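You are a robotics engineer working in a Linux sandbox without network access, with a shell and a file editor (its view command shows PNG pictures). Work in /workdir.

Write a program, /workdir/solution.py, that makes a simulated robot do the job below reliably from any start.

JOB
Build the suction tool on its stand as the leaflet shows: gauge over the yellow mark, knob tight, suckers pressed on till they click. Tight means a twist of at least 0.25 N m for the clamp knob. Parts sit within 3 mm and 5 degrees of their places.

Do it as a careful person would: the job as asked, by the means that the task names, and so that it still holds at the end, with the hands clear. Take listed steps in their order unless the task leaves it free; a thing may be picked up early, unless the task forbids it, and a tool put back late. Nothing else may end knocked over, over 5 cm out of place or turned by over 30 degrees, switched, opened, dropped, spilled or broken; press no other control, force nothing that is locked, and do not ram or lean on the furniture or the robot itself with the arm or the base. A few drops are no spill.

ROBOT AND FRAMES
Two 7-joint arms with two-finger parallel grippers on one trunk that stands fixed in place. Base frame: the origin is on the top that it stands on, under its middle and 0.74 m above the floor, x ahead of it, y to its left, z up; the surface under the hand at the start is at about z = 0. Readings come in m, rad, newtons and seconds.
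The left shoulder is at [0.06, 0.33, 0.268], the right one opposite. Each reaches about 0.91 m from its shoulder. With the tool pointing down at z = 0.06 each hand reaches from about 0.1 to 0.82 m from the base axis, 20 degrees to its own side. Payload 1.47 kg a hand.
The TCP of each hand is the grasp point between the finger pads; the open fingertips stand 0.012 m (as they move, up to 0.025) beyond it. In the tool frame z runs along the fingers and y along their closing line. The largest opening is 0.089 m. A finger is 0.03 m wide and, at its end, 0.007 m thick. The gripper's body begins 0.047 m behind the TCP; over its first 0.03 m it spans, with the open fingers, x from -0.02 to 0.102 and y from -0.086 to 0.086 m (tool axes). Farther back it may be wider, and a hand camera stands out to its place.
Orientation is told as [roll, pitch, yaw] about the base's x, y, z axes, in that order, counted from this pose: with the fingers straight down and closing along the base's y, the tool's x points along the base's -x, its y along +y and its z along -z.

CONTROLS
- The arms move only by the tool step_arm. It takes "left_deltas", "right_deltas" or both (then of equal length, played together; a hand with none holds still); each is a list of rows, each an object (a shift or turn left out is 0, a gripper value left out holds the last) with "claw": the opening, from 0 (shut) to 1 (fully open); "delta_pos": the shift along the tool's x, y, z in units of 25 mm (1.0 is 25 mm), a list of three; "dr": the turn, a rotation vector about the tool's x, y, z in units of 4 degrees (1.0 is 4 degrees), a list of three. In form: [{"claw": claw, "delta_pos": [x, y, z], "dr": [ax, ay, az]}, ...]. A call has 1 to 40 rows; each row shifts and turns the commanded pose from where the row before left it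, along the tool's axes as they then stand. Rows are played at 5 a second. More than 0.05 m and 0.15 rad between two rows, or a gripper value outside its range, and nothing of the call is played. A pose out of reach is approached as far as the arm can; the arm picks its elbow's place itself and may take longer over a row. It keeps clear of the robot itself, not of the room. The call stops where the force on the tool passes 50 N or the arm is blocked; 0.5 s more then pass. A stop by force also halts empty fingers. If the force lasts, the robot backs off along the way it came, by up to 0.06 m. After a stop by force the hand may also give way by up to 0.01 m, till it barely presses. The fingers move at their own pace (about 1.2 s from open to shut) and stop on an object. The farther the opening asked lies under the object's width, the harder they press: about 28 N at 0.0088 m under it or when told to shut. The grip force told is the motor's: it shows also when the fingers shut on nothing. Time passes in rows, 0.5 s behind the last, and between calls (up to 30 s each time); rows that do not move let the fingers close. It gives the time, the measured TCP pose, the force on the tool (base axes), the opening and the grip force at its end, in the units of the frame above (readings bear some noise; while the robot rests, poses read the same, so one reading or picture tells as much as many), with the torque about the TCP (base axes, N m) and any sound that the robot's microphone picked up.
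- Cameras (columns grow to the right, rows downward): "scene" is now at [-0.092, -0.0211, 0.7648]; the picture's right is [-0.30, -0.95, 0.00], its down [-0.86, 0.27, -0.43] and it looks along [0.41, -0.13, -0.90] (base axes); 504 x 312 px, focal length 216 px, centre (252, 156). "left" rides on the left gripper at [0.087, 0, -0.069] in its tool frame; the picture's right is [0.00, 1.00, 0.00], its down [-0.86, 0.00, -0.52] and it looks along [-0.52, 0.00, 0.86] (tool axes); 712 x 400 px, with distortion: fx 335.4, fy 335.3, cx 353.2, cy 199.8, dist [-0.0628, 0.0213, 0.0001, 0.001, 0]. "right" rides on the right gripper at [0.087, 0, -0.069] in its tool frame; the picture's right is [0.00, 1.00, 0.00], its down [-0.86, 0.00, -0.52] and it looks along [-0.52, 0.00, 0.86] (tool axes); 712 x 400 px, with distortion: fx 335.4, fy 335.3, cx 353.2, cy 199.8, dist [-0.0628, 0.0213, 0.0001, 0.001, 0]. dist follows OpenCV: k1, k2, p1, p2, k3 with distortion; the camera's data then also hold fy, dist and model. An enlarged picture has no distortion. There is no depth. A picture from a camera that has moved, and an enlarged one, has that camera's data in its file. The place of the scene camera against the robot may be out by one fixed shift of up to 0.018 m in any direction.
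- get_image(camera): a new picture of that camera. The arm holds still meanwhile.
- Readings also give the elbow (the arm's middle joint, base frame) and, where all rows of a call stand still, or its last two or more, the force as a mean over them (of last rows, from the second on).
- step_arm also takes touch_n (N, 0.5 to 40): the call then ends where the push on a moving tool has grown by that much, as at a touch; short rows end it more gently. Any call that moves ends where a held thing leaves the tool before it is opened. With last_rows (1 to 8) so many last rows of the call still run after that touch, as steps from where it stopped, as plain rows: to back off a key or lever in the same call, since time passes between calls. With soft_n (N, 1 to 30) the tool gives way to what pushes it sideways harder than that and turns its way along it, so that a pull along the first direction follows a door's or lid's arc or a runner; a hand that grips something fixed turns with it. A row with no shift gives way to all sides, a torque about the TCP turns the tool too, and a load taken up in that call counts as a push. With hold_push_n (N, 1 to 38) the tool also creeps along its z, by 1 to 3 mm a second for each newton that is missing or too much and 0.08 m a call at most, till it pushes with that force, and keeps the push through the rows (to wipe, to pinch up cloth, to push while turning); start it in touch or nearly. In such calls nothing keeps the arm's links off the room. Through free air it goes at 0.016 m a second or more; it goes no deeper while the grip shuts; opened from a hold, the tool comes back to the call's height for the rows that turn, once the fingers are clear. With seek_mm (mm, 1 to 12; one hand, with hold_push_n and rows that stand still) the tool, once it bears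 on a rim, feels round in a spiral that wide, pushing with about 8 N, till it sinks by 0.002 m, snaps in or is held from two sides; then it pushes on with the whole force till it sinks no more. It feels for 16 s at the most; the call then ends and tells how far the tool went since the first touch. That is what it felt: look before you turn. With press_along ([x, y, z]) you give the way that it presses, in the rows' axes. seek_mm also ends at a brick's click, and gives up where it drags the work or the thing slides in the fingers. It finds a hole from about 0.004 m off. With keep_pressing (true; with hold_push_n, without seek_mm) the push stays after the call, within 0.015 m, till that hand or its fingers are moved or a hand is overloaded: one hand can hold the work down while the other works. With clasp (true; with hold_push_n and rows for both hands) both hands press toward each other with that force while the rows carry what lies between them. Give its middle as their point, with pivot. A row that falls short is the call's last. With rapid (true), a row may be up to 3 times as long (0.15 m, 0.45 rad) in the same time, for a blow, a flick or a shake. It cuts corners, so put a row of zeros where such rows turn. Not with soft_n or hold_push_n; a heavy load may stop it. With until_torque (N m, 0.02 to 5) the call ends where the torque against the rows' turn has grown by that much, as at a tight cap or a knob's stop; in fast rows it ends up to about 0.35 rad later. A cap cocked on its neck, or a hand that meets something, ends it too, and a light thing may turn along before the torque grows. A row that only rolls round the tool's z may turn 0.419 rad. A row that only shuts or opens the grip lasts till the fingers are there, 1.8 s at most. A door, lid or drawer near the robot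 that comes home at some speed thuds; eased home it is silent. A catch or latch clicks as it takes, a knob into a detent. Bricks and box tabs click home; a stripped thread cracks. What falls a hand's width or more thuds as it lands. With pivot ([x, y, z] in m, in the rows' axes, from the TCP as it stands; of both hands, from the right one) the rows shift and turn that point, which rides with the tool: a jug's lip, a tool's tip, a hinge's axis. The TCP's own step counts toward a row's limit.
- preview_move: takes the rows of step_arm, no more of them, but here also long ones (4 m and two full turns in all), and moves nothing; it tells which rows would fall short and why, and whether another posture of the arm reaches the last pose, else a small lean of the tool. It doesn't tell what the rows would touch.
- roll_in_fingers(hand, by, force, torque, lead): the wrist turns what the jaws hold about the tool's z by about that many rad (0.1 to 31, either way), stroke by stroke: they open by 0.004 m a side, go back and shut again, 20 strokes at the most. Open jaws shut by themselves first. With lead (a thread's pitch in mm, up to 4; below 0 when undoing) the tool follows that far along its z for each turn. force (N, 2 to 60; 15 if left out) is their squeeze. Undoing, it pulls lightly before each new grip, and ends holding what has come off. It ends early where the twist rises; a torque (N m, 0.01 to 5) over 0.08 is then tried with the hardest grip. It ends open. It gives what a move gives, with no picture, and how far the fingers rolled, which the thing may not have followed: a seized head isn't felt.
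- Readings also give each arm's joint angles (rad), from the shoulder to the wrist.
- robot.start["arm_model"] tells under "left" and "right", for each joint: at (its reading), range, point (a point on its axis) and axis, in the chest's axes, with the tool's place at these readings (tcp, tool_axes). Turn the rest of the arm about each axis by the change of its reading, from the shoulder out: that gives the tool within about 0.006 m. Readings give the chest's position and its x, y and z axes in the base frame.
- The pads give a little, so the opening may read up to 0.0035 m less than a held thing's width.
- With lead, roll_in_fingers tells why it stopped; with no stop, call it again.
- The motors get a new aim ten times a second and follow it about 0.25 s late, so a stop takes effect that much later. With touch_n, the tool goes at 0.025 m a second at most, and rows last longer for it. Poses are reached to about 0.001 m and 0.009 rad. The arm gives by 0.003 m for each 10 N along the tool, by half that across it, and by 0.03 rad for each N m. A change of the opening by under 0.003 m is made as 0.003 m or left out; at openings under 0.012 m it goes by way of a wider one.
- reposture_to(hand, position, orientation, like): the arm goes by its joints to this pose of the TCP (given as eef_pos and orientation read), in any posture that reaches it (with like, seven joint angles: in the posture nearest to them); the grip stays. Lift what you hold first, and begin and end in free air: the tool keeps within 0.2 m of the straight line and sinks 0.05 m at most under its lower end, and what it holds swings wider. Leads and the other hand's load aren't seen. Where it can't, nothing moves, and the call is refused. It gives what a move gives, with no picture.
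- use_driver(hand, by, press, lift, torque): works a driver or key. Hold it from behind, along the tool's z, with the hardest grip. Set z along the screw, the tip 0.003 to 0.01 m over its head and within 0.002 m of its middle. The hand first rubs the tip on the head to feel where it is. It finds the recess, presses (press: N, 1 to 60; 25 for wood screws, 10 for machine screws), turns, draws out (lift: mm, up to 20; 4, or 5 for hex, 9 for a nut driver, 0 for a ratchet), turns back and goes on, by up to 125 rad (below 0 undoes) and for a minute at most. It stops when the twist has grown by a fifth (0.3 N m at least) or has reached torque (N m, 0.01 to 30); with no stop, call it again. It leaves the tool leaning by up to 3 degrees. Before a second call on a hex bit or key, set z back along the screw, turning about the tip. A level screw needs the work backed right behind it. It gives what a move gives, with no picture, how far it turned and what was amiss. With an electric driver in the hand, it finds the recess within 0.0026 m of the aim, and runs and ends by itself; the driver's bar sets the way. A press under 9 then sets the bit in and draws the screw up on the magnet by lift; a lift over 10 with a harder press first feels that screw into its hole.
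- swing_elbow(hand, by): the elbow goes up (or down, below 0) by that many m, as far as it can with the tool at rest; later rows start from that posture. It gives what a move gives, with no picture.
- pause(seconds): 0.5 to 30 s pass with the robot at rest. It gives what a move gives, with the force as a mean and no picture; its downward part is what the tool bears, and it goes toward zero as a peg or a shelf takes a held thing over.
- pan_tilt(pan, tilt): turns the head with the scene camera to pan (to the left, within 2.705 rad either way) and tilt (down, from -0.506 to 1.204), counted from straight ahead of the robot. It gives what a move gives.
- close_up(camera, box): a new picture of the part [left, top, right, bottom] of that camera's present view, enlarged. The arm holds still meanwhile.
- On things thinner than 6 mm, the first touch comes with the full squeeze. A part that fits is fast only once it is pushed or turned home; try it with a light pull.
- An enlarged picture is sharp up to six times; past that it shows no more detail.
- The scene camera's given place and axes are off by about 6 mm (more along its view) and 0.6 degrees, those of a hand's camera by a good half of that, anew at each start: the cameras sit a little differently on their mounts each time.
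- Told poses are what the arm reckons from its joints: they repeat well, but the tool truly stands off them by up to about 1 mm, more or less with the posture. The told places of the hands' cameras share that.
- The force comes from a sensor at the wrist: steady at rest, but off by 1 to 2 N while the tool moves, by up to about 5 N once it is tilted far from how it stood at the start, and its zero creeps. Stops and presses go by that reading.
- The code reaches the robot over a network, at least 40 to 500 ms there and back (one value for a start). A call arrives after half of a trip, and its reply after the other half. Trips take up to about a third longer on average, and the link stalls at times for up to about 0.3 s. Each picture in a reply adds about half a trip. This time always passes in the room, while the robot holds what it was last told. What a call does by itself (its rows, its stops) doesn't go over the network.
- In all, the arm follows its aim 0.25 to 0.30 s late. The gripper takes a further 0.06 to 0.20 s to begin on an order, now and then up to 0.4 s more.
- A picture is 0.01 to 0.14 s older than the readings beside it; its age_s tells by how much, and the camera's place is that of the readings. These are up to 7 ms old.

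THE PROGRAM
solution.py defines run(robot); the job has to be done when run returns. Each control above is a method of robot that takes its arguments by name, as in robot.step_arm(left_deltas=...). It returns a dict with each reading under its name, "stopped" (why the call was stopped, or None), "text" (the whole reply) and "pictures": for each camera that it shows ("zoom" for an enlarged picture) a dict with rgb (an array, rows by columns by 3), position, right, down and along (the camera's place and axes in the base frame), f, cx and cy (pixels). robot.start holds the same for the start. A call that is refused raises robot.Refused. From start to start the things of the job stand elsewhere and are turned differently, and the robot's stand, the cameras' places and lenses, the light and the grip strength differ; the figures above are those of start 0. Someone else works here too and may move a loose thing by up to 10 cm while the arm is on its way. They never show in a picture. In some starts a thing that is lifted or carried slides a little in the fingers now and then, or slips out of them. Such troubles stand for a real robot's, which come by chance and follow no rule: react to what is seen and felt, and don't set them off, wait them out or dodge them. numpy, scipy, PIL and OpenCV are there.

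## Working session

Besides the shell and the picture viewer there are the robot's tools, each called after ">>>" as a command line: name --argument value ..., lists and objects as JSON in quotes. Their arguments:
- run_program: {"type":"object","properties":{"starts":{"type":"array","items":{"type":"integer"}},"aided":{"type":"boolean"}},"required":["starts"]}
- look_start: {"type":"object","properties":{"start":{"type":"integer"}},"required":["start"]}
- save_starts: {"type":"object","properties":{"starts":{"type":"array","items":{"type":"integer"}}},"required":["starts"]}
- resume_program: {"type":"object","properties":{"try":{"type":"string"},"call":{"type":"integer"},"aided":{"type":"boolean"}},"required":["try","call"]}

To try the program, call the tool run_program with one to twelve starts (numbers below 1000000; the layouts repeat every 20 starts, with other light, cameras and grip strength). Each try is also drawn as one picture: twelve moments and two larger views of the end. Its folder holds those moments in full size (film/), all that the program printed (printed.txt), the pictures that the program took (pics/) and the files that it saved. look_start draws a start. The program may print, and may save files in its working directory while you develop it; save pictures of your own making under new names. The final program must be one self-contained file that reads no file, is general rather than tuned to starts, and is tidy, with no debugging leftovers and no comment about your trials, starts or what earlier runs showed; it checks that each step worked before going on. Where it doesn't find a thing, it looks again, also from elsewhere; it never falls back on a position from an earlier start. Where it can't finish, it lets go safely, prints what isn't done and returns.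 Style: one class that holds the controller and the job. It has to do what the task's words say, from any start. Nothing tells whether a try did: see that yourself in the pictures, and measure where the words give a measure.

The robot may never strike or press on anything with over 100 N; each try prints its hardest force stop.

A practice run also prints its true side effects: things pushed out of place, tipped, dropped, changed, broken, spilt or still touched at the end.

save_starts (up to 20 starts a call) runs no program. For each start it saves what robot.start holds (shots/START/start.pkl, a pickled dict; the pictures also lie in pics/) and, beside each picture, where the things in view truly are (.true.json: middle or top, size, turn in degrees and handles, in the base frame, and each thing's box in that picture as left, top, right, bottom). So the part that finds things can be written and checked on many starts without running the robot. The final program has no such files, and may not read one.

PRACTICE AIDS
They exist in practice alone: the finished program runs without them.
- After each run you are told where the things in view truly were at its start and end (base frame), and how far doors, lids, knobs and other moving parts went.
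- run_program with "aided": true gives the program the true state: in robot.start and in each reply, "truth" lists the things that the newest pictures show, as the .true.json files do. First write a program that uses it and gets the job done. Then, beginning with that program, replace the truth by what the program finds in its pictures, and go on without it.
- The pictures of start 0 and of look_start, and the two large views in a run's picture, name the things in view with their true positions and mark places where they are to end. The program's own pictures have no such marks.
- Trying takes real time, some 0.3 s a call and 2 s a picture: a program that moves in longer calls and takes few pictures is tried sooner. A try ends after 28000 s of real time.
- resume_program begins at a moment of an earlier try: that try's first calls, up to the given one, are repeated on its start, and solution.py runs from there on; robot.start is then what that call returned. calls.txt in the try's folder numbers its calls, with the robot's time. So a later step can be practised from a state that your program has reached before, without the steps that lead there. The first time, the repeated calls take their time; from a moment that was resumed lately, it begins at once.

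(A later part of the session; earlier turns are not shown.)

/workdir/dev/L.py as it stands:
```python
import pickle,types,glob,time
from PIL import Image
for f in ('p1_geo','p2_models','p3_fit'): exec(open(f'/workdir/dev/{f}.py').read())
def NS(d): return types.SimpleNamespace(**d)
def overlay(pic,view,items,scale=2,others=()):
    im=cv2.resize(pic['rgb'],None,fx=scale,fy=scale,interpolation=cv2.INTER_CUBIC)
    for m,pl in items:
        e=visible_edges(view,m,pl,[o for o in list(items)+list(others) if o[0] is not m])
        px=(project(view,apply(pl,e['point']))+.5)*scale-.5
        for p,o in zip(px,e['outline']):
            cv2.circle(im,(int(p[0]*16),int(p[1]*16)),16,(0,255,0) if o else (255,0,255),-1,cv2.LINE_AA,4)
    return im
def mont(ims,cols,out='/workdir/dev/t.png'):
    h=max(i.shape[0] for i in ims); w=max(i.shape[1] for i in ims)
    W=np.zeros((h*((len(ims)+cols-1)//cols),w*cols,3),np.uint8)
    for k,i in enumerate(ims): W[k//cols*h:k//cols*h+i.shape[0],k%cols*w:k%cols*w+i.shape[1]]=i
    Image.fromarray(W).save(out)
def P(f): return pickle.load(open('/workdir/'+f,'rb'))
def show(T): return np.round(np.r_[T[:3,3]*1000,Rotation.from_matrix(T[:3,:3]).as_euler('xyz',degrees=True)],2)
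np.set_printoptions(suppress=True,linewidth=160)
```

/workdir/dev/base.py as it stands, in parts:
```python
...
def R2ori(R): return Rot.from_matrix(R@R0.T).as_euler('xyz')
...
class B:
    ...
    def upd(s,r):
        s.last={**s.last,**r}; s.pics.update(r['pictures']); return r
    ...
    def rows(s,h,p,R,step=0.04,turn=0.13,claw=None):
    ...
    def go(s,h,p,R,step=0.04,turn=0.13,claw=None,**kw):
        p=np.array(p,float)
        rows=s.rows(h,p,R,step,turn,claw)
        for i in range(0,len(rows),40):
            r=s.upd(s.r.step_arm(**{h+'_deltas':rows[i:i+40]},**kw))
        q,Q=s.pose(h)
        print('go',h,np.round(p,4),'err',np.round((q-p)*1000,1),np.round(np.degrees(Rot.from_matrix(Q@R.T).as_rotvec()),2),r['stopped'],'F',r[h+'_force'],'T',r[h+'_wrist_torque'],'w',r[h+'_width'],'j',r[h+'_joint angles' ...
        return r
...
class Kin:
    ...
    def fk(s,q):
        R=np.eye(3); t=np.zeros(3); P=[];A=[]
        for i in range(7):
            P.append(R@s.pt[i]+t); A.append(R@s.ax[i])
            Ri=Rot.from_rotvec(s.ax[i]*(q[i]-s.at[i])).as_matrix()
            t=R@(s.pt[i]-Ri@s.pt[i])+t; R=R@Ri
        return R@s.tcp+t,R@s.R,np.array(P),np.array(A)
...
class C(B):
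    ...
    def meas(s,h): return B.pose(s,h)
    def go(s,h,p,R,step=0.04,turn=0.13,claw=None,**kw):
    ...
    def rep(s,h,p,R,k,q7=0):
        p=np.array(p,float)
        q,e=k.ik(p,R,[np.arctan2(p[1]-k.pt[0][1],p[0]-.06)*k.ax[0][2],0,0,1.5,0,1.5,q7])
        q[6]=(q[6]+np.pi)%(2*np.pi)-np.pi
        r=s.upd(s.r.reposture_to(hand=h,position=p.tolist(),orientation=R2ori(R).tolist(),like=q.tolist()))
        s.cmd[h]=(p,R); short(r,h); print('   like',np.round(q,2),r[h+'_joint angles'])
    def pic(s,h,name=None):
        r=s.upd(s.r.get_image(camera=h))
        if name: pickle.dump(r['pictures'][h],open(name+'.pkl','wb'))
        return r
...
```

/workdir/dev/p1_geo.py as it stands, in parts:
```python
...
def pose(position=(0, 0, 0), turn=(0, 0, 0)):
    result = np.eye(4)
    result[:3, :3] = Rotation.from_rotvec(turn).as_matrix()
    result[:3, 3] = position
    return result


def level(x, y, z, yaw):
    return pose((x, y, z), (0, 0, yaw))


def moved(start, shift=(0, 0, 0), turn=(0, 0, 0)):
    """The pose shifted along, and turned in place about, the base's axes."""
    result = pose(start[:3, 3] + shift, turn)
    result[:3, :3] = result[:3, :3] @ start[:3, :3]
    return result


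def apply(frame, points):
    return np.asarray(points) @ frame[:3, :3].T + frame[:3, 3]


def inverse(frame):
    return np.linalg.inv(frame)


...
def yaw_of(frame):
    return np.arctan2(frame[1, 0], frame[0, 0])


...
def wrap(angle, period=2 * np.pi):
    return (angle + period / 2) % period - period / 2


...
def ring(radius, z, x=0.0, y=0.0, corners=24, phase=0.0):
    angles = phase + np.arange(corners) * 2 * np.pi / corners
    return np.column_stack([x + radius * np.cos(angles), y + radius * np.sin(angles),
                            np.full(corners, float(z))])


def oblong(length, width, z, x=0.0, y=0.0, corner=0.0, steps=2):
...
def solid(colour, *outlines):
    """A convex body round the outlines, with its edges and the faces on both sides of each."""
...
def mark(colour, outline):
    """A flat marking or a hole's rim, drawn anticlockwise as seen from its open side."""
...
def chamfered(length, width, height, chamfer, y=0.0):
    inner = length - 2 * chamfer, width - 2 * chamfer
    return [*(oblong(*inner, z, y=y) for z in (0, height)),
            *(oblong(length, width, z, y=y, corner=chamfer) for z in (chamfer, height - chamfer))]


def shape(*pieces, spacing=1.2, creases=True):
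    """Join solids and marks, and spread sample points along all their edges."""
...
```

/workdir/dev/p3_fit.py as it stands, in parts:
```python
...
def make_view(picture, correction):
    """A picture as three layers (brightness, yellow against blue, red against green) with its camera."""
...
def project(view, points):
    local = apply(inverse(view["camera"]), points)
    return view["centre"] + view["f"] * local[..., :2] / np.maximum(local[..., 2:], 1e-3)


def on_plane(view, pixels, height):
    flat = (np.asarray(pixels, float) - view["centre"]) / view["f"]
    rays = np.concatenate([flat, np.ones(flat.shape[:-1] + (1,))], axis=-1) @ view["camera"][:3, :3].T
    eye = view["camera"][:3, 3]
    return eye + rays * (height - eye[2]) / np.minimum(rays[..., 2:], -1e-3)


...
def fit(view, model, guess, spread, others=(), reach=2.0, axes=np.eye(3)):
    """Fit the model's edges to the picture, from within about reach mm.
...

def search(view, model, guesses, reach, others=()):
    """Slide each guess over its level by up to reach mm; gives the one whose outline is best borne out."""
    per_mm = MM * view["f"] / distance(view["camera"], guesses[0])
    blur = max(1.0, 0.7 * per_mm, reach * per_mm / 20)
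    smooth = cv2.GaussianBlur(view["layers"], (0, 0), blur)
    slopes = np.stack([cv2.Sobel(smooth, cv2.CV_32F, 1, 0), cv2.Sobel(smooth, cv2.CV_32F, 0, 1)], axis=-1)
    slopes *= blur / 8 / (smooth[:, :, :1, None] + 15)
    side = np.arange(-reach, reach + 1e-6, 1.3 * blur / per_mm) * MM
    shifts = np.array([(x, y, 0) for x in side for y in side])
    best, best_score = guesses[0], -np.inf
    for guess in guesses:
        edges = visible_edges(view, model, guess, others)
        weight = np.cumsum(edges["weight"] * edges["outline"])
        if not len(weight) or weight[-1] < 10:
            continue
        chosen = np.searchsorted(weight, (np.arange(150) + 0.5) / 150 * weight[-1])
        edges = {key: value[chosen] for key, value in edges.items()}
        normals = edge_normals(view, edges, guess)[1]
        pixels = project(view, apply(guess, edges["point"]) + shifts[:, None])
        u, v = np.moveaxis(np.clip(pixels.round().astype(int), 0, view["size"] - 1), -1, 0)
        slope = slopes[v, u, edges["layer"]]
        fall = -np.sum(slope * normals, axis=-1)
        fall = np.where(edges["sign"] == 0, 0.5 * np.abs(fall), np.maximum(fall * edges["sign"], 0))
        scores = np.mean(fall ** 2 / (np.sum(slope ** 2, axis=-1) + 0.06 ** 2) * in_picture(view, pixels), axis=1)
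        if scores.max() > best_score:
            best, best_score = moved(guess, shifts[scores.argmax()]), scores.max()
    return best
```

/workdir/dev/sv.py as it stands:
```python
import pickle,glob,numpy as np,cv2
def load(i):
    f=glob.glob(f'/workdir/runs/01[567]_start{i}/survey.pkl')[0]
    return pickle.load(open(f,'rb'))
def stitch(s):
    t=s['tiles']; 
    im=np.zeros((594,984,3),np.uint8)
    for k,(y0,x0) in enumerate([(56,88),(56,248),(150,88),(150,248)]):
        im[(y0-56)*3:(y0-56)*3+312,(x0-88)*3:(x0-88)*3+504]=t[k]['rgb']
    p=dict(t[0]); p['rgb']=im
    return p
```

View /workdir/dev/t.png

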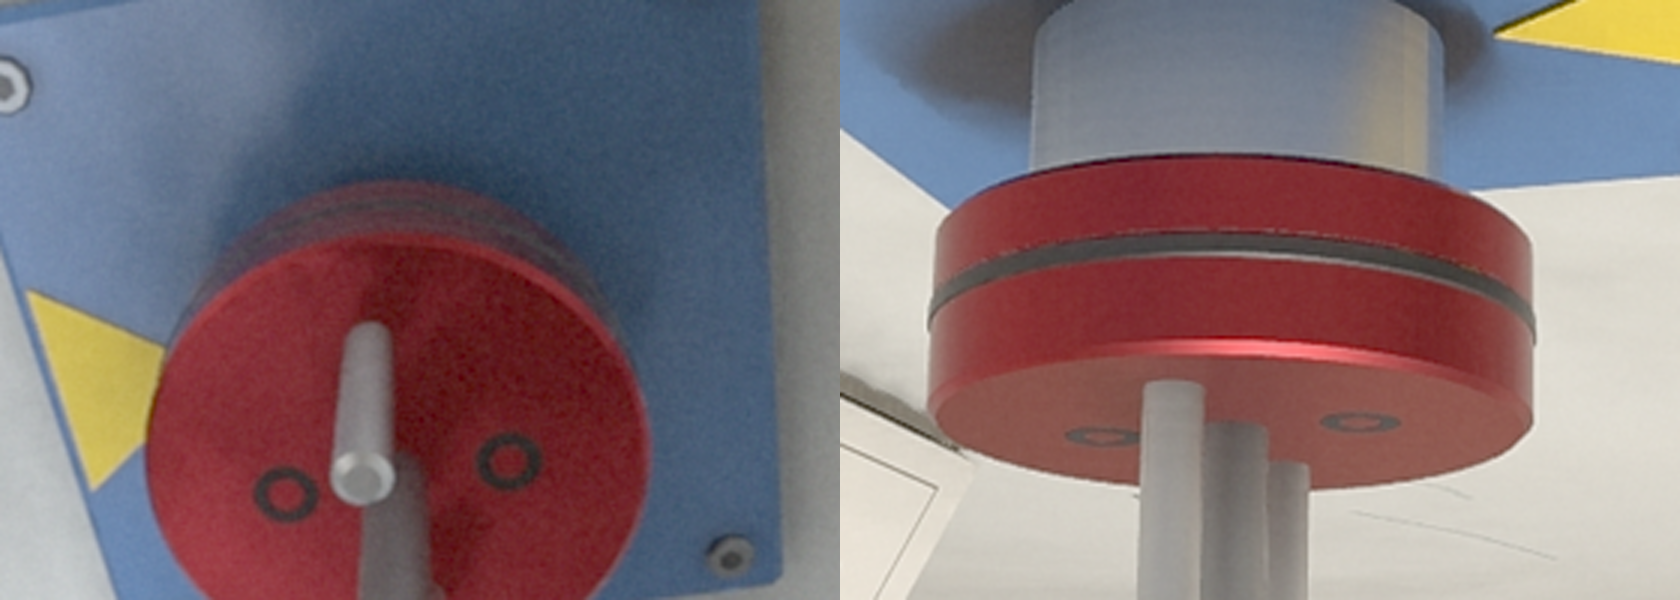

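```bash
cd /workdir; cat > dev/p2_models.py <<'E'

def turned(colour, *profile, x=0.0, y=0.0, corners=24, phase=0.0):
    return solid(colour, *(ring(radius, z, x, y, corners, phase) for radius, z in profile))


def stub(colour, *profile, corners=24):
    """A turned piece that lies along x, at half the block's height."""
    return solid(colour, *(ring(radius, x, corners=corners)[:, [2, 0, 1]] + (0, 0, 12) for radius, x in profile))


def lobe(number, z):
    angles = (number + np.array([-0.38, -0.12, 0.12, 0.38])) * 2 * np.pi / 7
    radii = np.array([18, 21, 21, 18])
    return np.column_stack([radii * np.cos(angles), radii * np.sin(angles), np.full(4, z)])


def holes(colour, z):
    return [mark(colour, ring(radius, z, y=y)) for radius, y in ((3.45, -18), (4.65, 0), (3.45, 18))]


# Every shape stands on z = 0. The yellow mark and the gauge lie along x, the pins along y.
NIPPLES = [(x, y) for x in (-34, 34) for y in (-59, 59)]
STAND = shape(
    solid("blue", *chamfered(110, 110, 7.7, 1.5)),
    mark("brass", [(52.5, -17.4, 8), (52.5, 17.4, 8), (28, 0, 8)]),
    turned("metal", (22.5, 7.7), (22.5, 29)),
    turned("red", (30.6, 28.6), (31.3, 29.3), (31.3, 49.3), (30.6, 50), corners=40),
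    *(turned("metal", (3, 50), (3, 80.8), (2, 81.8), y=y) for y in (-18, 18)),
    turned("metal", (4, 50), (4, 97.5), (3, 98.5)))
SHAPES = {
    "block": shape(
        solid("black", *(oblong(44, 56, z, corner=4, steps=4) for z in (0, 23.6))),
        *holes("black", 23.7),
        stub("white", (11, 23), (11, 32)),
        stub("brass", (7, -22), (7, -26.2), corners=6),
        stub("brass", (5, -26.2), (3.7, -39.9))),
    "frame": shape(
        solid("metal", *(oblong(39.5, 95.6, z, corner=0.7) for z in (0, 9.8))),
        *holes("metal", 9.9),
        *(solid("metal", *chamfered(92, 22, 10, 2, y)) for y in (-59, 59)),
        *(mark("black", oblong(46, 6, 10.1, y=y)) for y in (-59, 59)),
        *(turned("brass", (7.8, 10), (7.8, 14), x=x, y=y, corners=6, phase=30 * DEG) for x, y in NIPPLES),
        *(turned("brass", (3.45, 14), (3.45, 22.7), (2.3, 23.8), x=x, y=y) for x, y in NIPPLES)),
    "knob": shape(
        *(solid("black", lobe(k, 8.5), lobe(k, 20.5)) for k in range(7)),
        solid("black", *(lobe(k, z)[[0, 3]] for k in range(7) for z in (8.5, 20.5))),
        turned("black", (11, 0), (11, 8.5)),
        mark("brass", ring(6.2, 20.9)), creases=False),
    "sucker": shape(
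        turned("blue", (9, 0), (9, 13), corners=32),
        turned("blue", (9, 10.6), (13.55, 13.6), (9, 16.6), corners=32),
        turned("blue", (9, 16.8), (14.1, 19.8), (9, 22.8), corners=32),
        turned("blue", (9, 23), (15, 28.4), corners=32)),
}
E
cat > dev/t2.py <<'E'
exec(open('/workdir/dev/L.py').read())
import sys,json; sys.path.insert(0,'dev')
from sv import *
ims=[]
for i in (0,6):
    s=load(i); pic=stitch(s); v=make_view(pic,np.eye(4))
    # camera correction from truth of parts
    A=[];Bp=[]
    for t in s['truth']:
        n=t['name'].split()[-1]
        if n in('sucker','knob'):
            g=level(*t['centre'][:2],0,0); pl,sh=fit(v,SHAPES[n],search(v,SHAPES[n],[moved(g,turn=(0,0,a)) for a in np.arange(0,.9,.1)],25),[3,3,0,0,0,5]); print(n,show(pl)[:2]-g[:2,3]*1000,round(sh,2))
            A.append(pl[:3,3]-g[:3,3])
    v['camera'][:3,3]-=np.mean(A,0)
    L=[t for t in json.load(open(f'shots/{i}/pics/000_scene.true.json'))['things'] if t['name']=='leaflet'][0]; print(L)
    T=level(*L['centre'][:2],0,(L['yaw']-90)*DEG)
    lean=np.arctan(.5)
    a,b=np.meshgrid(np.arange(-240,240,.5),np.arange(320,-20,-.5))
    pts=np.stack([96.5-b*np.sin(lean),a,b*np.cos(lean)],-1)*MM
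    ims.append(cv2.remap(pic['rgb'],project(v,apply(T,pts)).astype(np.float32),None,cv2.INTER_CUBIC))
mont(ims,2)
E
python3 dev/t2.py
```

```text
knob [-0.14  0.69] 0.92
sucker [-1.05  0.6 ] 0.94
sucker [-1.47 -1.35] 0.86
sucker [-3.6  -0.08] 0.88
sucker [-2.72  0.2 ] 0.85
{'name': 'leaflet', 'centre': [0.56, -0.112, 0.133], 'size': [0.42, 0.193, 0.265], 'yaw': -86.0, 'tilt': 0, 'foot_top_z': [0.0, 0.265], 'box': [158, 22, 281, 129]}
knob [-11.18  -6.98] 0.96
sucker [-11.29  -5.06] 0.9
sucker [-11.35  -7.17] 0.91
sucker [-11.4   -6.82] 0.9
sucker [-11.78  -7.83] 0.93
{'name': 'leaflet', 'centre': [0.566, 0.2, 0.133], 'size': [0.42, 0.193, 0.265], 'yaw': -90.0, 'tilt': 0, 'foot_top_z': [0.0, 0.265], 'box': [228, 50, 345, 154]}
```

View /workdir/dev/t.png

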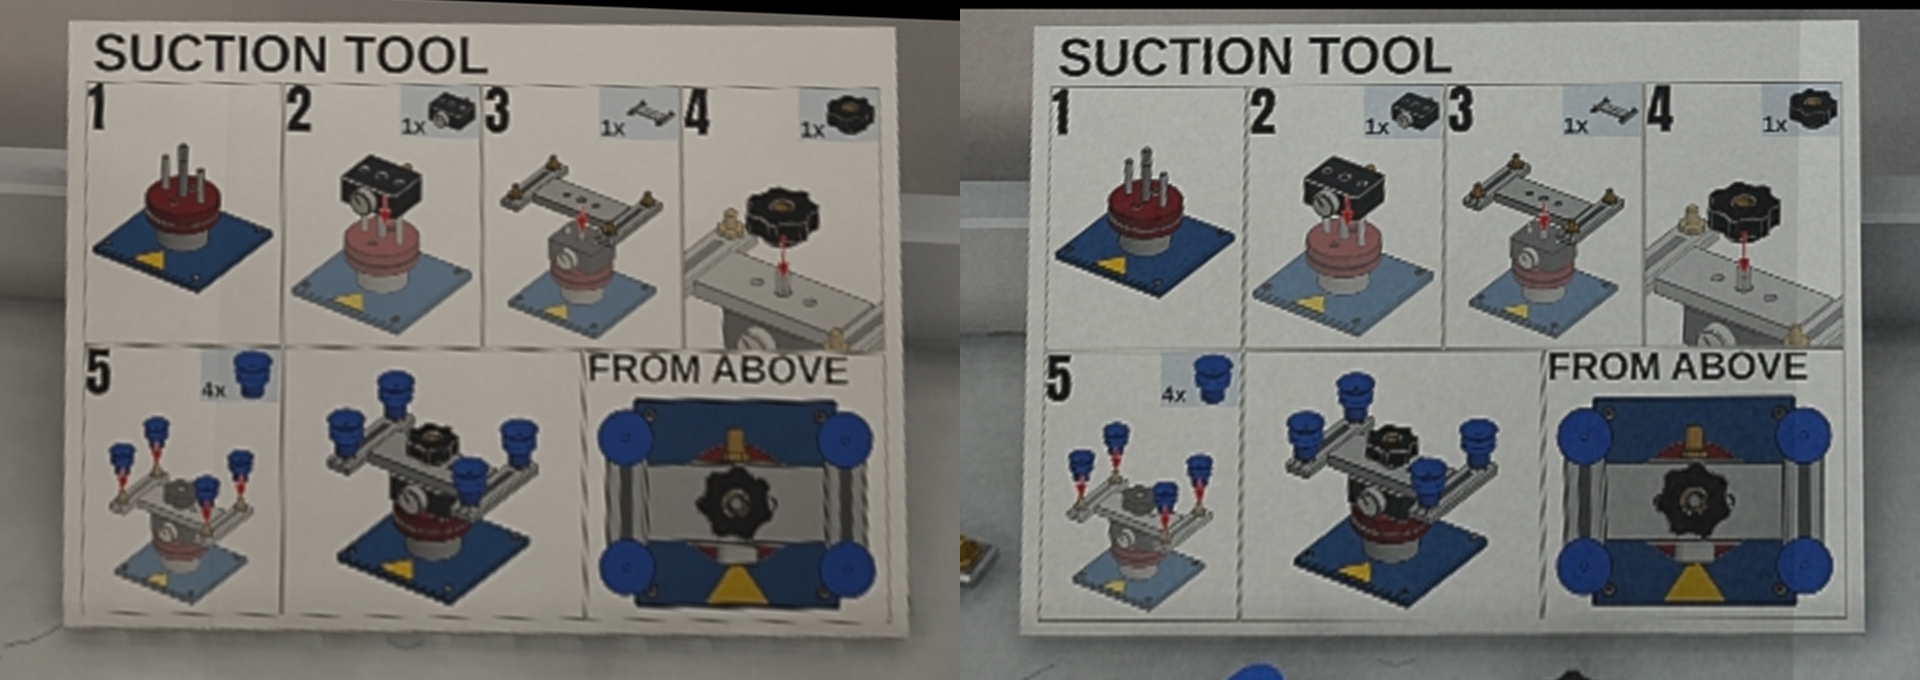

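```bash
cd /workdir; sed -i 's/for i in (0,6):/for i in (6,):/; s/lean=np.arctan(.5)/lean=28*DEG/; s/^mont(ims,2)/im=ims[0]; hsv=im.astype(float); m=((hsv[...,2]+8)\/(hsv[...,:2].mean(2)+8)>1.35).astype(np.uint8); m=cv2.morphologyEx(m,cv2.MORPH_CLOSE,np.ones((3,3)))\nfor c in cv2.findContours(m,cv2.RETR_EXTERNAL,cv2.CHAIN_APPROX_NONE)[0]:\n    if cv2.contourArea(c)>900: q=cv2.approxPolyDP(cv2.convexHull(c),6,True)[:,0]; print([(int(-240+u\/2),int(320-v\/2)) for u,v in q]); cv2.polylines(im,[q],True,(0,255,0))\ncv2.rectangle(im,(60,46),(900,640),(255,0,0))\nmont(ims,1)/' dev/t2.py; python3 dev/t2.py
```

```text
knob [-11.18  -6.98] 0.96
sucker [-11.29  -5.06] 0.9
sucker [-11.35  -7.17] 0.91
sucker [-11.4   -6.82] 0.9
sucker [-11.78  -7.83] 0.93
{'name': 'leaflet', 'centre': [0.566, 0.2, 0.133], 'size': [0.42, 0.193, 0.265], 'yaw': -90.0, 'tilt': 0, 'foot_top_z': [0.0, 0.265], 'box': [228, 50, 345, 154]}
[(195, 40), (193, 28), (175, 18), (144, 18), (133, 36), (153, 49), (179, 51), (189, 49)]
[(60, 43), (71, 51), (101, 49), (120, 35), (110, 18), (79, 18), (60, 29)]
[(21, 49), (-16, 18), (-37, 25), (-34, 39), (-2, 58)]
[(-36, 41), (-54, 32), (-72, 39), (-47, 59)]
[(-10, 90), (2, 85), (1, 74), (-5, 66), (-15, 76), (-16, 84)]
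[(22, 109), (27, 106), (22, 86), (17, 85), (9, 104)]
[(-66, 113), (-60, 110), (-60, 98), (-69, 89), (-77, 108)]
[(194, 104), (193, 94), (183, 87), (70, 86), (63, 89), (58, 99), (61, 109), (78, 119), (175, 120), (189, 113)]
[(-43, 132), (-34, 128), (-41, 108), (-47, 110), (-52, 126)]
[(-111, 141), (-106, 131), (-110, 119), (-115, 117), (-123, 127), (-124, 137)]
[(-106, 201), (-141, 171), (-164, 180), (-158, 191), (-130, 209)]
[(-160, 193), (-173, 183), (-193, 192), (-170, 210)]
```

View /workdir/dev/t.png

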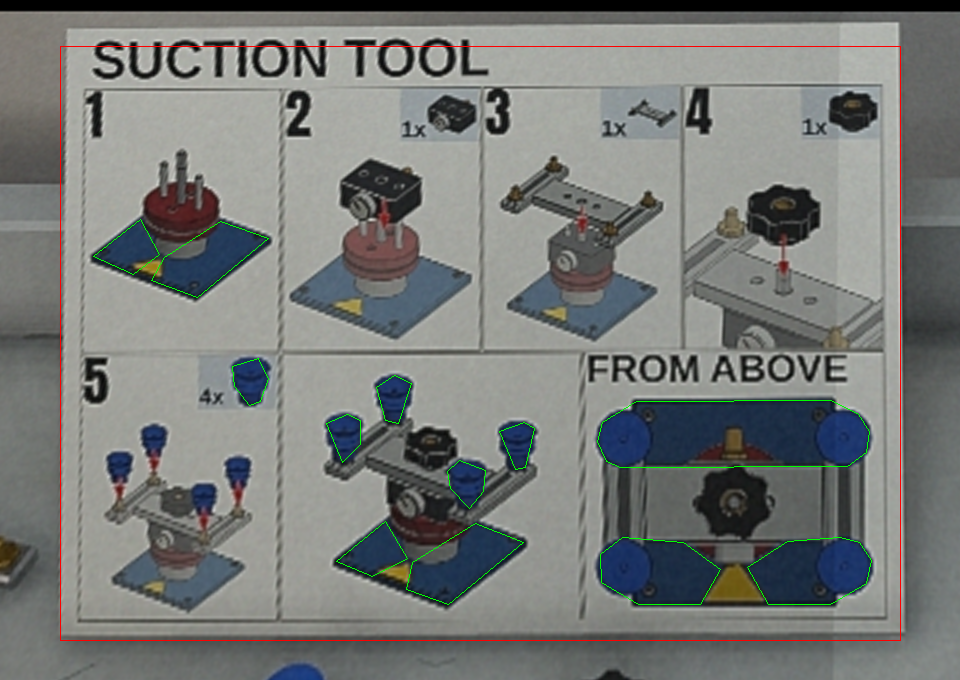

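```bash
cd /workdir; cat >> dev/p2_models.py <<'E'


def on_leaflet(points):
    """Places on the leaflet's face (to the right of and up from the middle of its foot), in its frame."""
    return np.array([(-up * np.sin(30 * DEG), right, up * np.cos(30 * DEG)) for right, up in points])


# The leaflet faces along x. Its blue drawings serve to find it.
LEAFLET = shape(
    solid("white", on_leaflet([(-210, 0), (210, 0), (210, 305), (-210, 305)]), [(-193, -210, 0), (-193, 210, 0)]),
    *(mark("blue", on_leaflet(drawing)) for drawing in (
        [(58, 98), (66, 84), (184, 84), (193, 98), (174, 116), (76, 116)],
        [(58, 32), (76, 14), (175, 14), (194, 32), (182, 47), (68, 47)],
        [(-74, 35), (-17, 14), (21, 45), (-36, 62)],
        [(-197, 189), (-144, 168), (-108, 198), (-159, 215)],
        [(-97, 168), (-43, 148), (-6, 179), (-60, 196)],
        [(12, 164), (54, 147), (87, 172), (44, 186)],
        [(-185, 27), (-146, 12), (-119, 35), (-157, 47)])), spacing=6)
E
python3 - <<'E'
s=open('/workdir/dev/p3_fit.py').read()
s=s.replace("def search(view, model, guesses, reach, others=()):","def search(view, model, guesses, reach, others=(), slack=0.7):")
s=s.replace("0.7 * per_mm","slack * per_mm")
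open('/workdir/dev/p3_fit.py','w').write(s)
E
cat > dev/p4_find.py <<'E'

def stitched(tiles):
    """One picture from overlapping enlargements of one view, with their exposures evened out."""
    cx, cy = (max(tile[key] for tile in tiles) for key in ("cx", "cy"))
    corners = np.array([(round(cy - tile["cy"]), round(cx - tile["cx"])) for tile in tiles])
    canvas = np.zeros((*(corners.max(axis=0) + tiles[0]["rgb"].shape[:2]), 3), np.float32)
    for tile, (top, left) in zip(tiles, corners):
        patch = canvas[top:top + tile["rgb"].shape[0], left:left + tile["rgb"].shape[1]]
        shared = patch.any(axis=2)
        patch[:] = tile["rgb"] * (patch[shared].sum() / tile["rgb"][shared].sum() if shared.any() else 1.0)
    return {**tiles[0], "rgb": canvas, "cx": cx, "cy": cy}


def covered(view, things, margin=2):
    """The part of the picture that these things take up."""
    mask = np.zeros(view["size"][::-1], np.uint8)
    for model, place in things:
        for piece in model["solids"]:
            pixels = np.clip(project(view, apply(place, piece["points"])), -2e4, 2e4)
            cv2.fillConvexPoly(mask, cv2.convexHull(pixels.round().astype(np.int32)), 1)
    return cv2.dilate(mask, np.ones((2 * margin + 1,) * 2, np.uint8)) > 0


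def blobs(view, colour, height, smallest, largest, known=()):
    """Middles of the patches of a colour and a size (mm across), laid at a height; the largest first."""
    bright, yellow, red = cv2.split(view["layers"])
    if colour == "black":
        small = cv2.resize(np.clip(bright, 0, 255).astype(np.uint8), None, fx=0.125, fy=0.125)
        window = int(0.07 * view["f"] / view["camera"][2, 3] / 8) * 2 + 3
        ground = cv2.resize(cv2.medianBlur(small, window), bright.shape[::-1])
        mask = (bright < 0.55 * ground) & (np.abs(yellow) < 0.35 * (bright + 15))
    else:
        mask = {"blue": -yellow / 0.35, "brass": yellow / 0.4, "red": red / 0.7}[colour] > bright + 15
    mask = cv2.morphologyEx((mask & ~covered(view, known)).astype(np.uint8), cv2.MORPH_OPEN, np.ones((3, 3)))
    _, _, stats, middles = cv2.connectedComponentsWithStats(mask)
    points = on_plane(view, middles[1:], height)
    depth = (points - view["camera"][:3, 3]) @ view["camera"][:3, 2]
    size = np.sqrt(stats[1:, cv2.CC_STAT_AREA]) * depth / view["f"] / MM
    fitting = (size > smallest) & (size < largest) & (np.hypot(*points[:, :2].T) < 1.0)
    return points[fitting][np.argsort(-size[fitting])]


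def best_fit(view, model, guesses, reach, others=(), slack=0.7, spread=(5, 5, 0, 0, 0, 8)):
    found = search(view, model, guesses, reach, others, slack)
    return fit(view, model, found, spread, others, reach=2.5 * slack)


def find_stand(view):
    results = [best_fit(view, STAND, [level(x, y, 0, yaw) for yaw in np.arange(0, 360, 5) * DEG], 6, slack=1.5)
               for x, y, _ in blobs(view, "red", 0.045, 35, 80)[:4]]
    place, share = max(results, key=lambda result: result[1], default=(None, 0))
    return place if share > 0.5 else None


def find_leaflet(view):
    drawing = on_leaflet([(126, 100)])[0] * MM
    for point in blobs(view, "blue", drawing[2], 35, 85)[:8]:
        facing = np.arctan2(*(view["camera"][:3, 3] - point)[1::-1])
        guesses = [level(*point, facing + turn) @ pose(-drawing) for turn in np.arange(-100, 101, 4) * DEG]
        place, share = best_fit(view, LEAFLET, guesses, 15, slack=5, spread=(20, 20, 5, 0.5, 0.5, 5))
        if share > 0.4:
            return level(*place[:2, 3], 0, yaw_of(place))
    return None


def find_parts(view, known):
    """Loose parts in the picture, as (kind, pose), leaving out what the known things cover."""
    found = []

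    def accept(results):
        kind, place, share = max(results, key=lambda result: result[2])
        if share > 0.55:
            found.append((kind, place))

    def things():
        return [*known, *((SHAPES[kind], place) for kind, place in found)]

    def at(kind, point, yaws):
        guesses = [level(*point[:2], 0, yaw) for yaw in yaws]
        return kind, *best_fit(view, SHAPES[kind], guesses, 6, things(), slack=1.0)

    for point in blobs(view, "blue", 0.02, 15, 40, known):
        accept([at("sucker", point, [0])])
    for point in blobs(view, "black", 0.015, 22, 75, things()):
        accept([at("knob", point, np.arange(0, 51, 7) * DEG), at("block", point, np.arange(0, 360, 6) * DEG)])
    guesses = []
    for one, two in itertools.permutations(blobs(view, "brass", 0.015, 6, 22, things())[:12], 2):
        for a, b in itertools.combinations(np.array(NIPPLES) * MM, 2):
            if abs(np.linalg.norm(two - one) - np.linalg.norm(b - a)) < 0.008:
                yaw = np.arctan2(*(two - one)[1::-1]) - np.arctan2(*(b - a)[::-1])
                guesses.append(level(*(one + two)[:2] / 2, 0, yaw) @ level(*-(a + b) / 2, 0, 0))
    if guesses:
        accept([("frame", *best_fit(view, SHAPES["frame"], guesses, 4, things(), slack=1.0))])
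    return found

E
sed -i "s/('p1_geo','p2_models','p3_fit')/('p1_geo','p2_models','p3_fit','p4_find')/" dev/L.py
cat > dev/tsurvey.py <<'E'
exec(open('/workdir/dev/L.py').read())
import sys,json; sys.path.insert(0,'dev')
from sv import load
_bf=best_fit; log=[]
def best_fit(view,model,*a,**k):
    r=_bf(view,model,*a,**k); log.append(({id(v):k for k,v in {**SHAPES,'stand':STAND,'leaf':LEAFLET}.items()}[id(model)][:2],round(float(r[1]),2))); return r
res={}
for i in range(20):
    s=load(i); t0=time.time(); log.clear(); pic=stitched(s['tiles']); v=make_view(pic,np.eye(4))
    S=find_stand(v); L=find_leaflet(v); parts=find_parts(v,[(STAND,S),(LEAFLET,L)] if L is not None else [(STAND,S)])
    err=[]
    for t in s['truth']:
        n=t['name'].split()[-1]
        if n=='leaflet': continue
        c=[(np.linalg.norm(p[:2,3]-t['centre'][:2]),p) for k,p in parts if k==n]
        if not c or min(c,key=lambda x:x[0])[0]>.03: print('MISSING',n,t['centre']); continue
        p=min(c,key=lambda x:x[0])[1]; err.append(p[:2,3]-t['centre'][:2])
        if n in('block','frame') and abs(wrap(yaw_of(p)-(t['yaw']-90)*DEG,2*np.pi if n=='block' else np.pi))>3*DEG: print('YAW',n,show(p),t['yaw'])
    res[i]=dict(S=S,L=L,parts=parts,shift=np.mean(err,0))
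    print(i,len(parts),np.round(np.mean(err,0)*1000),np.round(np.abs(err-np.mean(err,0)).max()*1000),'S',show(S)[[0,1,5]].round(),'L in S',L is not None and show(inverse(S)@L)[[0,1,5]].round(),round(time.time()-t0,1),' '.join(f'{a}{b}' for a,b in log))
pickle.dump(res,open('dev/layouts.pkl','wb'))
E
python3 dev/tsurvey.py
```

```text
0 7 [-1.  1.] 4.0 S [ 339. -101.  180.] L in S [-128.   19.    3.] 6.0 st0.83 le0.68 su0.88 su0.94 su0.85 su0.86 su0.34 su0.32 kn0.29 bl0.88 kn0.92 bl0.22 kn0.46 bl0.34 kn0.37 bl0.2 fr0.77
1 7 [ 3. -1.] 5.0 S [ 350.  -78. -135.] L in S [-113.   15.    4.] 4.1 st0.83 le0.09 le0.58 su0.89 su0.91 su0.89 su0.89 su0.25 su0.19 kn0.28 bl0.85 kn0.95 bl0.22 fr0.78
2 7 [ 5. -5.] 2.0 S [ 352. -153. -134.] L in S [-133.    6.   -1.] 8.0 st0.79 le0.12 le0.6 su0.81 su0.83 su0.91 su0.88 su0.25 kn0.27 bl0.87 kn0.93 bl0.19 kn0.3 bl0.29 kn0.31 bl0.19 kn0.37 bl0.14 kn0.29 bl0.17 fr0.78
3 7 [ -1. -10.] 5.0 S [ 346. -158. -135.] L in S [-130.   -2.   -0.] 5.1 st0.83 le0.1 le0.59 su0.91 su0.91 su0.84 su0.88 su0.24 kn0.29 bl0.88 kn0.95 bl0.22 kn0.26 bl0.18 fr0.81
4 7 [6. 3.] 10.0 S [ 352.  -73. -135.] L in S [-127.   -6.   -1.] 5.1 st0.79 le0.1 le0.57 su0.91 su0.9 su0.87 su0.91 su0.25 kn0.23 bl0.86 kn0.94 bl0.27 kn0.34 bl0.1 fr0.64
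5 7 [ -5. -15.] 3.0 S [ 377. -128. -135.] L in S [-134.    5.   -1.] 4.9 st0.82 le0.12 le0.61 su0.87 su0.84 su0.9 su0.82 su0.27 kn0.29 bl0.85 kn0.37 bl0.34 kn0.96 bl0.28 fr0.75
6 7 [-11.  -6.] 5.0 S [329. 194. 180.] L in S [-132.    1.    1.] 3.8 st0.83 le0.68 su0.91 su0.89 su0.89 su0.93 su0.35 kn0.32 bl0.87 kn0.96 bl0.23 fr0.77
7 7 [  6. -15.] 7.0 S [ 396. -267.  180.] L in S [-128.   -2.   -1.] 4.9 st0.81 le0.18 le0.64 su0.92 su0.93 su0.38 su0.89 su0.33 su0.94 su0.3 kn0.24 bl0.86 kn0.95 bl0.27 kn0.46 bl0.31 fr0.74
8 7 [ -6. -13.] 3.0 S [ 385. -163. -180.] L in S [-132.    1.   -1.] 5.0 st0.83 le0.17 le0.64 su0.92 su0.34 su0.32 su0.89 su0.93 su0.91 su0.28 kn0.24 bl0.85 kn0.96 bl0.22 kn0.2 bl0.22 fr0.82
9 7 [-2. 12.] 3.0 S [ 381. -101. -135.] L in S [-124.  -33.    3.] 4.2 st0.82 le0.12 le0.57 su0.91 su0.9 su0.92 su0.89 su0.29 su0.23 kn0.28 bl0.87 kn0.95 bl0.23 fr0.8
10 7 [ 20. -11.] 5.0 S [ 401. -122. -135.] L in S [-111.  -22.    4.] 6.8 st0.84 le0.12 le0.59 su0.92 su0.91 su0.91 su0.9 su0.27 su0.26 kn0.28 bl0.88 kn0.96 bl0.26 kn0.25 bl0.34 kn0.26 bl0.18 kn0.29 bl0.18 fr0.8
11 7 [-13.   5.] 3.0 S [ 369. -179. -135.] L in S [-113.  -76.    2.] 4.8 st0.8 le0.11 le0.62 su0.9 su0.91 su0.86 su0.83 su0.28 su0.32 kn0.35 bl0.87 kn0.22 bl0.31 kn0.95 bl0.26 fr0.78
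12 7 [7. 2.] 7.0 S [ 353. -146. -135.] L in S [-130.   -2.   -0.] 5.6 st0.81 le0.1 le0.59 su0.9 su0.9 su0.9 su0.88 su0.28 kn0.33 bl0.9 kn0.95 bl0.25 kn0.26 bl0.28 kn0.28 bl0.21 fr0.76
13 7 [-11.  12.] 4.0 S [ 337. -137. -135.] L in S [-123.   22.   -0.] 6.6 st0.77 le0.11 le0.61 su0.83 su0.88 su0.93 su0.27 su0.95 kn0.31 bl0.86 kn0.22 bl0.29 kn0.88 bl0.25 kn0.25 bl0.18 kn0.28 bl0.19 fr0.78
14 7 [ 4. -6.] 5.0 S [ 387. -117. -135.] L in S [-136.   -5.   -1.] 8.8 st0.84 le0.14 le0.58 su0.87 su0.92 su0.89 su0.9 su0.28 su0.23 kn0.28 bl0.87 kn0.94 bl0.29 kn0.38 bl0.37 kn0.31 bl0.19 kn0.24 bl0.2 kn0.23 bl0.25 fr0.75
15 7 [1. 7.] 4.0 S [ 291. -143. -180.] L in S [-132.   -8.    1.] 4.4 st0.82 le0.63 su0.89 su0.92 su0.9 su0.91 su0.3 su0.31 kn0.25 bl0.88 kn0.92 bl0.18 fr0.76
16 7 [ 9. 14.] 3.0 S [ 391. -100. -135.] L in S [-131.   -2.   -0.] 6.8 st0.82 le0.13 le0.56 su0.83 su0.88 su0.91 su0.82 su0.25 kn0.26 bl0.86 kn0.95 bl0.27 kn0.36 bl0.35 kn0.27 bl0.14 fr0.77
17 7 [ 2. -1.] 3.0 S [ 314. -114. -135.] L in S [-131.    1.   -0.] 6.2 st0.8 le0.09 le0.59 su0.88 su0.91 su0.9 su0.91 su0.27 kn0.32 bl0.88 kn0.25 bl0.19 kn0.96 bl0.26 kn0.3 bl0.11 fr0.71
18 7 [ 8. 10.] 5.0 S [ 353. -138. -135.] L in S [-135.  -35.   -1.] 6.7 st0.83 le0.11 le0.57 su0.85 su0.9 su0.84 su0.88 su0.26 kn0.23 bl0.84 kn0.95 bl0.23 kn0.28 bl0.15 kn0.35 bl0.12 fr0.74
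19 7 [  4. -13.] 6.0 S [ 386. -194. -135.] L in S [-129.   -3.   -0.] 7.4 st0.81 le0.11 le0.59 su0.89 su0.88 su0.87 su0.86 su0.25 su0.26 kn0.31 bl0.89 kn0.3 bl0.33 kn0.87 bl0.3 kn0.28 bl0.19 kn0.23 bl0.2 fr0.75
```

```bash
cd /workdir; cat > dev/e4.py <<'E'
def run(robot):
    import io,contextlib
    b=C(robot); log=[]
    ks={h:Kin(robot.start,h) for h in ('left','right')}
    def park(h):
        p,R=b.cmd[h]; b.go(h,[p[0],p[1],0.45],R)
        q=np.array([0.5,-0.25,0,0.95,0,2.44,0])
        p,R,_,_=ks[h].fk(q)
        r=b.upd(robot.reposture_to(hand=h,position=p.tolist(),orientation=R2ori(R).tolist(),like=q.tolist())); b.cmd[h]=(p,R)
    S=np.array([.34,-.1,.0]); h='right'
    with contextlib.redirect_stdout(io.StringIO()):
      for a in ('left','right'): park(a)
      for sg in (1,-1):
        b.rep(h,S+[0,0,.34],T(np.radians(219)),ks[h]); b.go(h,S+[0,0,.16],T(np.radians(219)))
        for d in (0,60,120,150,170,185,200,215,230):
            R=T(np.radians(219+sg*d)); pv=robot.preview_move(right_deltas=b.rows(h,S+[0,0,.16],R))['text']
            r=b.go(h,S+[0,0,.16],R); q,Q=b.meas(h)
            log.append(f"{sg*d} {np.round(r[h+'_joint angles'],2).tolist()} {np.round((q-S)*1000,1)} {np.degrees(Rot.from_matrix(Q@R.T).magnitude()):.1f} {r['time']} {pv[:60]} {r['stopped']}")
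            if 'every' not in pv: break
        p,R=b.meas(h); b.cmd[h]=(p,R); b.go(h,S+[0,0,.34],R)
    print('\n'.join(log))
E
cat dev/base.py dev/e4.py > solution.py
```

```text
(no output)
```

>>> run_program --starts '[0]' --aided true

```text
start 0: the program ran to its end; ended at 51 s after 46 calls; force stops 0; side effects: none; picture: runs/020_start0/film.png
truly, at the start (base frame, m): ejector block middle [0.226, -0.112, 0.012], turned 176.0 degrees; suction frame middle [0.227, 0.183, 0.012], turned 71.0 degrees; clamp knob middle [0.221, -0.012, 0.011], turned -170.0 degrees; bellows sucker middle [0.129, -0.191, 0.015], turned 158.0 degrees; bellows sucker middle [0.354, -0.205, 0.015], turned -139.0 degrees; bellows sucker middle [0.197, -0.349, 0.015], turned -138.0 degrees; bellows sucker middle [0.24, -0.228, 0.015], turned 93.0 degrees; leaflet middle [0.56, -0.112, 0.133], turned -86.0 degrees
truly, at the end (base frame, m): ejector block middle [0.226, -0.112, 0.012], turned 176.0 degrees; suction frame middle [0.227, 0.183, 0.012], turned 71.0 degrees; bellows sucker middle [0.354, -0.205, 0.015], turned -139.0 degrees; bellows sucker middle [0.24, -0.228, 0.015], turned 93.0 degrees; leaflet middle [0.56, -0.112, 0.133], turned -86.0 degrees
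0 [0.67, -0.27, 0.02, 2.53, 0.01, 0.88, 0.0] [ -0.4   0.2 160.2] 0.3 14.6 every row is in reach None
60 [0.79, -0.27, -0.1, 2.52, -0.03, 0.89, -1.01] [2.000e-01 1.000e-01 1.601e+02] 0.2 17.1 every row is in reach None
120 [0.95, -0.28, -0.26, 2.53, -0.09, 0.89, -2.01] [-3.000e-01  1.000e-01  1.593e+02] 0.2 19.7 every row is in reach None
150 [1.01, -0.28, -0.32, 2.53, -0.12, 0.89, -2.52] [-1.000e-01  1.000e-01  1.598e+02] 0.1 21.4 every row is in reach None
170 [1.06, -0.29, -0.36, 2.53, -0.13, 0.89, -2.86] [ 0.000e+00 -1.000e-01  1.596e+02] 0.3 22.7 every row is in reach None
185 [1.25, -0.32, -0.55, 2.52, -0.21, 0.9, -3.05] [  0.    0.2 160.4] 0.2 24.0 every row is in reach None
200 [1.76, -0.52, -1.02, 2.5, -0.53, 1.0, -3.06] [-1.000e-01  2.000e-01  1.602e+02] 0.3 25.4 every row is in reach None
215 [2.05, -0.88, -1.21, 2.46, -0.86, 1.24, -3.06] [ 3.000e-01 -1.000e-01  1.602e+02] 0.2 26.7 every row is in reach None
230 [2.32, -1.5, -1.17, 2.4, -1.22, 1.78, -3.06] [6.000e-01 1.000e-01 1.601e+02] 0.3 28.0 every row is in reach None
0 [0.68, -0.27, 0.01, 2.53, 0.0, 0.88, 0.0] [ -0.5   0.3 160. ] 0.2 36.5 every row is in reach None
-60 [0.53, -0.27, 0.15, 2.53, 0.06, 0.88, 1.01] [  0.2   0.4 159.5] 0.3 39.1 every row is in reach None
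-120 [0.38, -0.28, 0.3, 2.53, 0.11, 0.88, 2.02] [2.000e-01 1.000e-01 1.596e+02] 0.3 41.6 every row is in reach None
-150 [0.35, -0.29, 0.33, 2.53, 0.12, 0.88, 2.53] [1.000e-01 0.000e+00 1.596e+02] 0.3 43.3 every row is in reach None
-170 [0.3, -0.29, 0.39, 2.53, 0.14, 0.89, 2.87] [  0.    0.3 160.1] 0.4 44.6 every row is in reach None
-185 [0.09, -0.32, 0.59, 2.52, 0.22, 0.9, 3.06] [  0.    0.5 159.7] 0.2 45.9 every row is in reach None
-200 [-0.41, -0.54, 1.04, 2.5, 0.55, 1.01, 3.06] [ 4.000e-01 -1.000e-01  1.602e+02] 0.3 47.2 every row is in reach None
-215 [-0.68, -0.9, 1.21, 2.46, 0.88, 1.26, 3.06] [4.000e-01 1.000e-01 1.599e+02] 0.2 48.6 every row is in reach None
-230 [-0.87, -1.32, 1.21, 2.41, 1.13, 1.61, 3.06] [  0.    0.5 159.9] 4.1 49.9 right hand would fall short: row 3 (row 3: the arm would mee None
```

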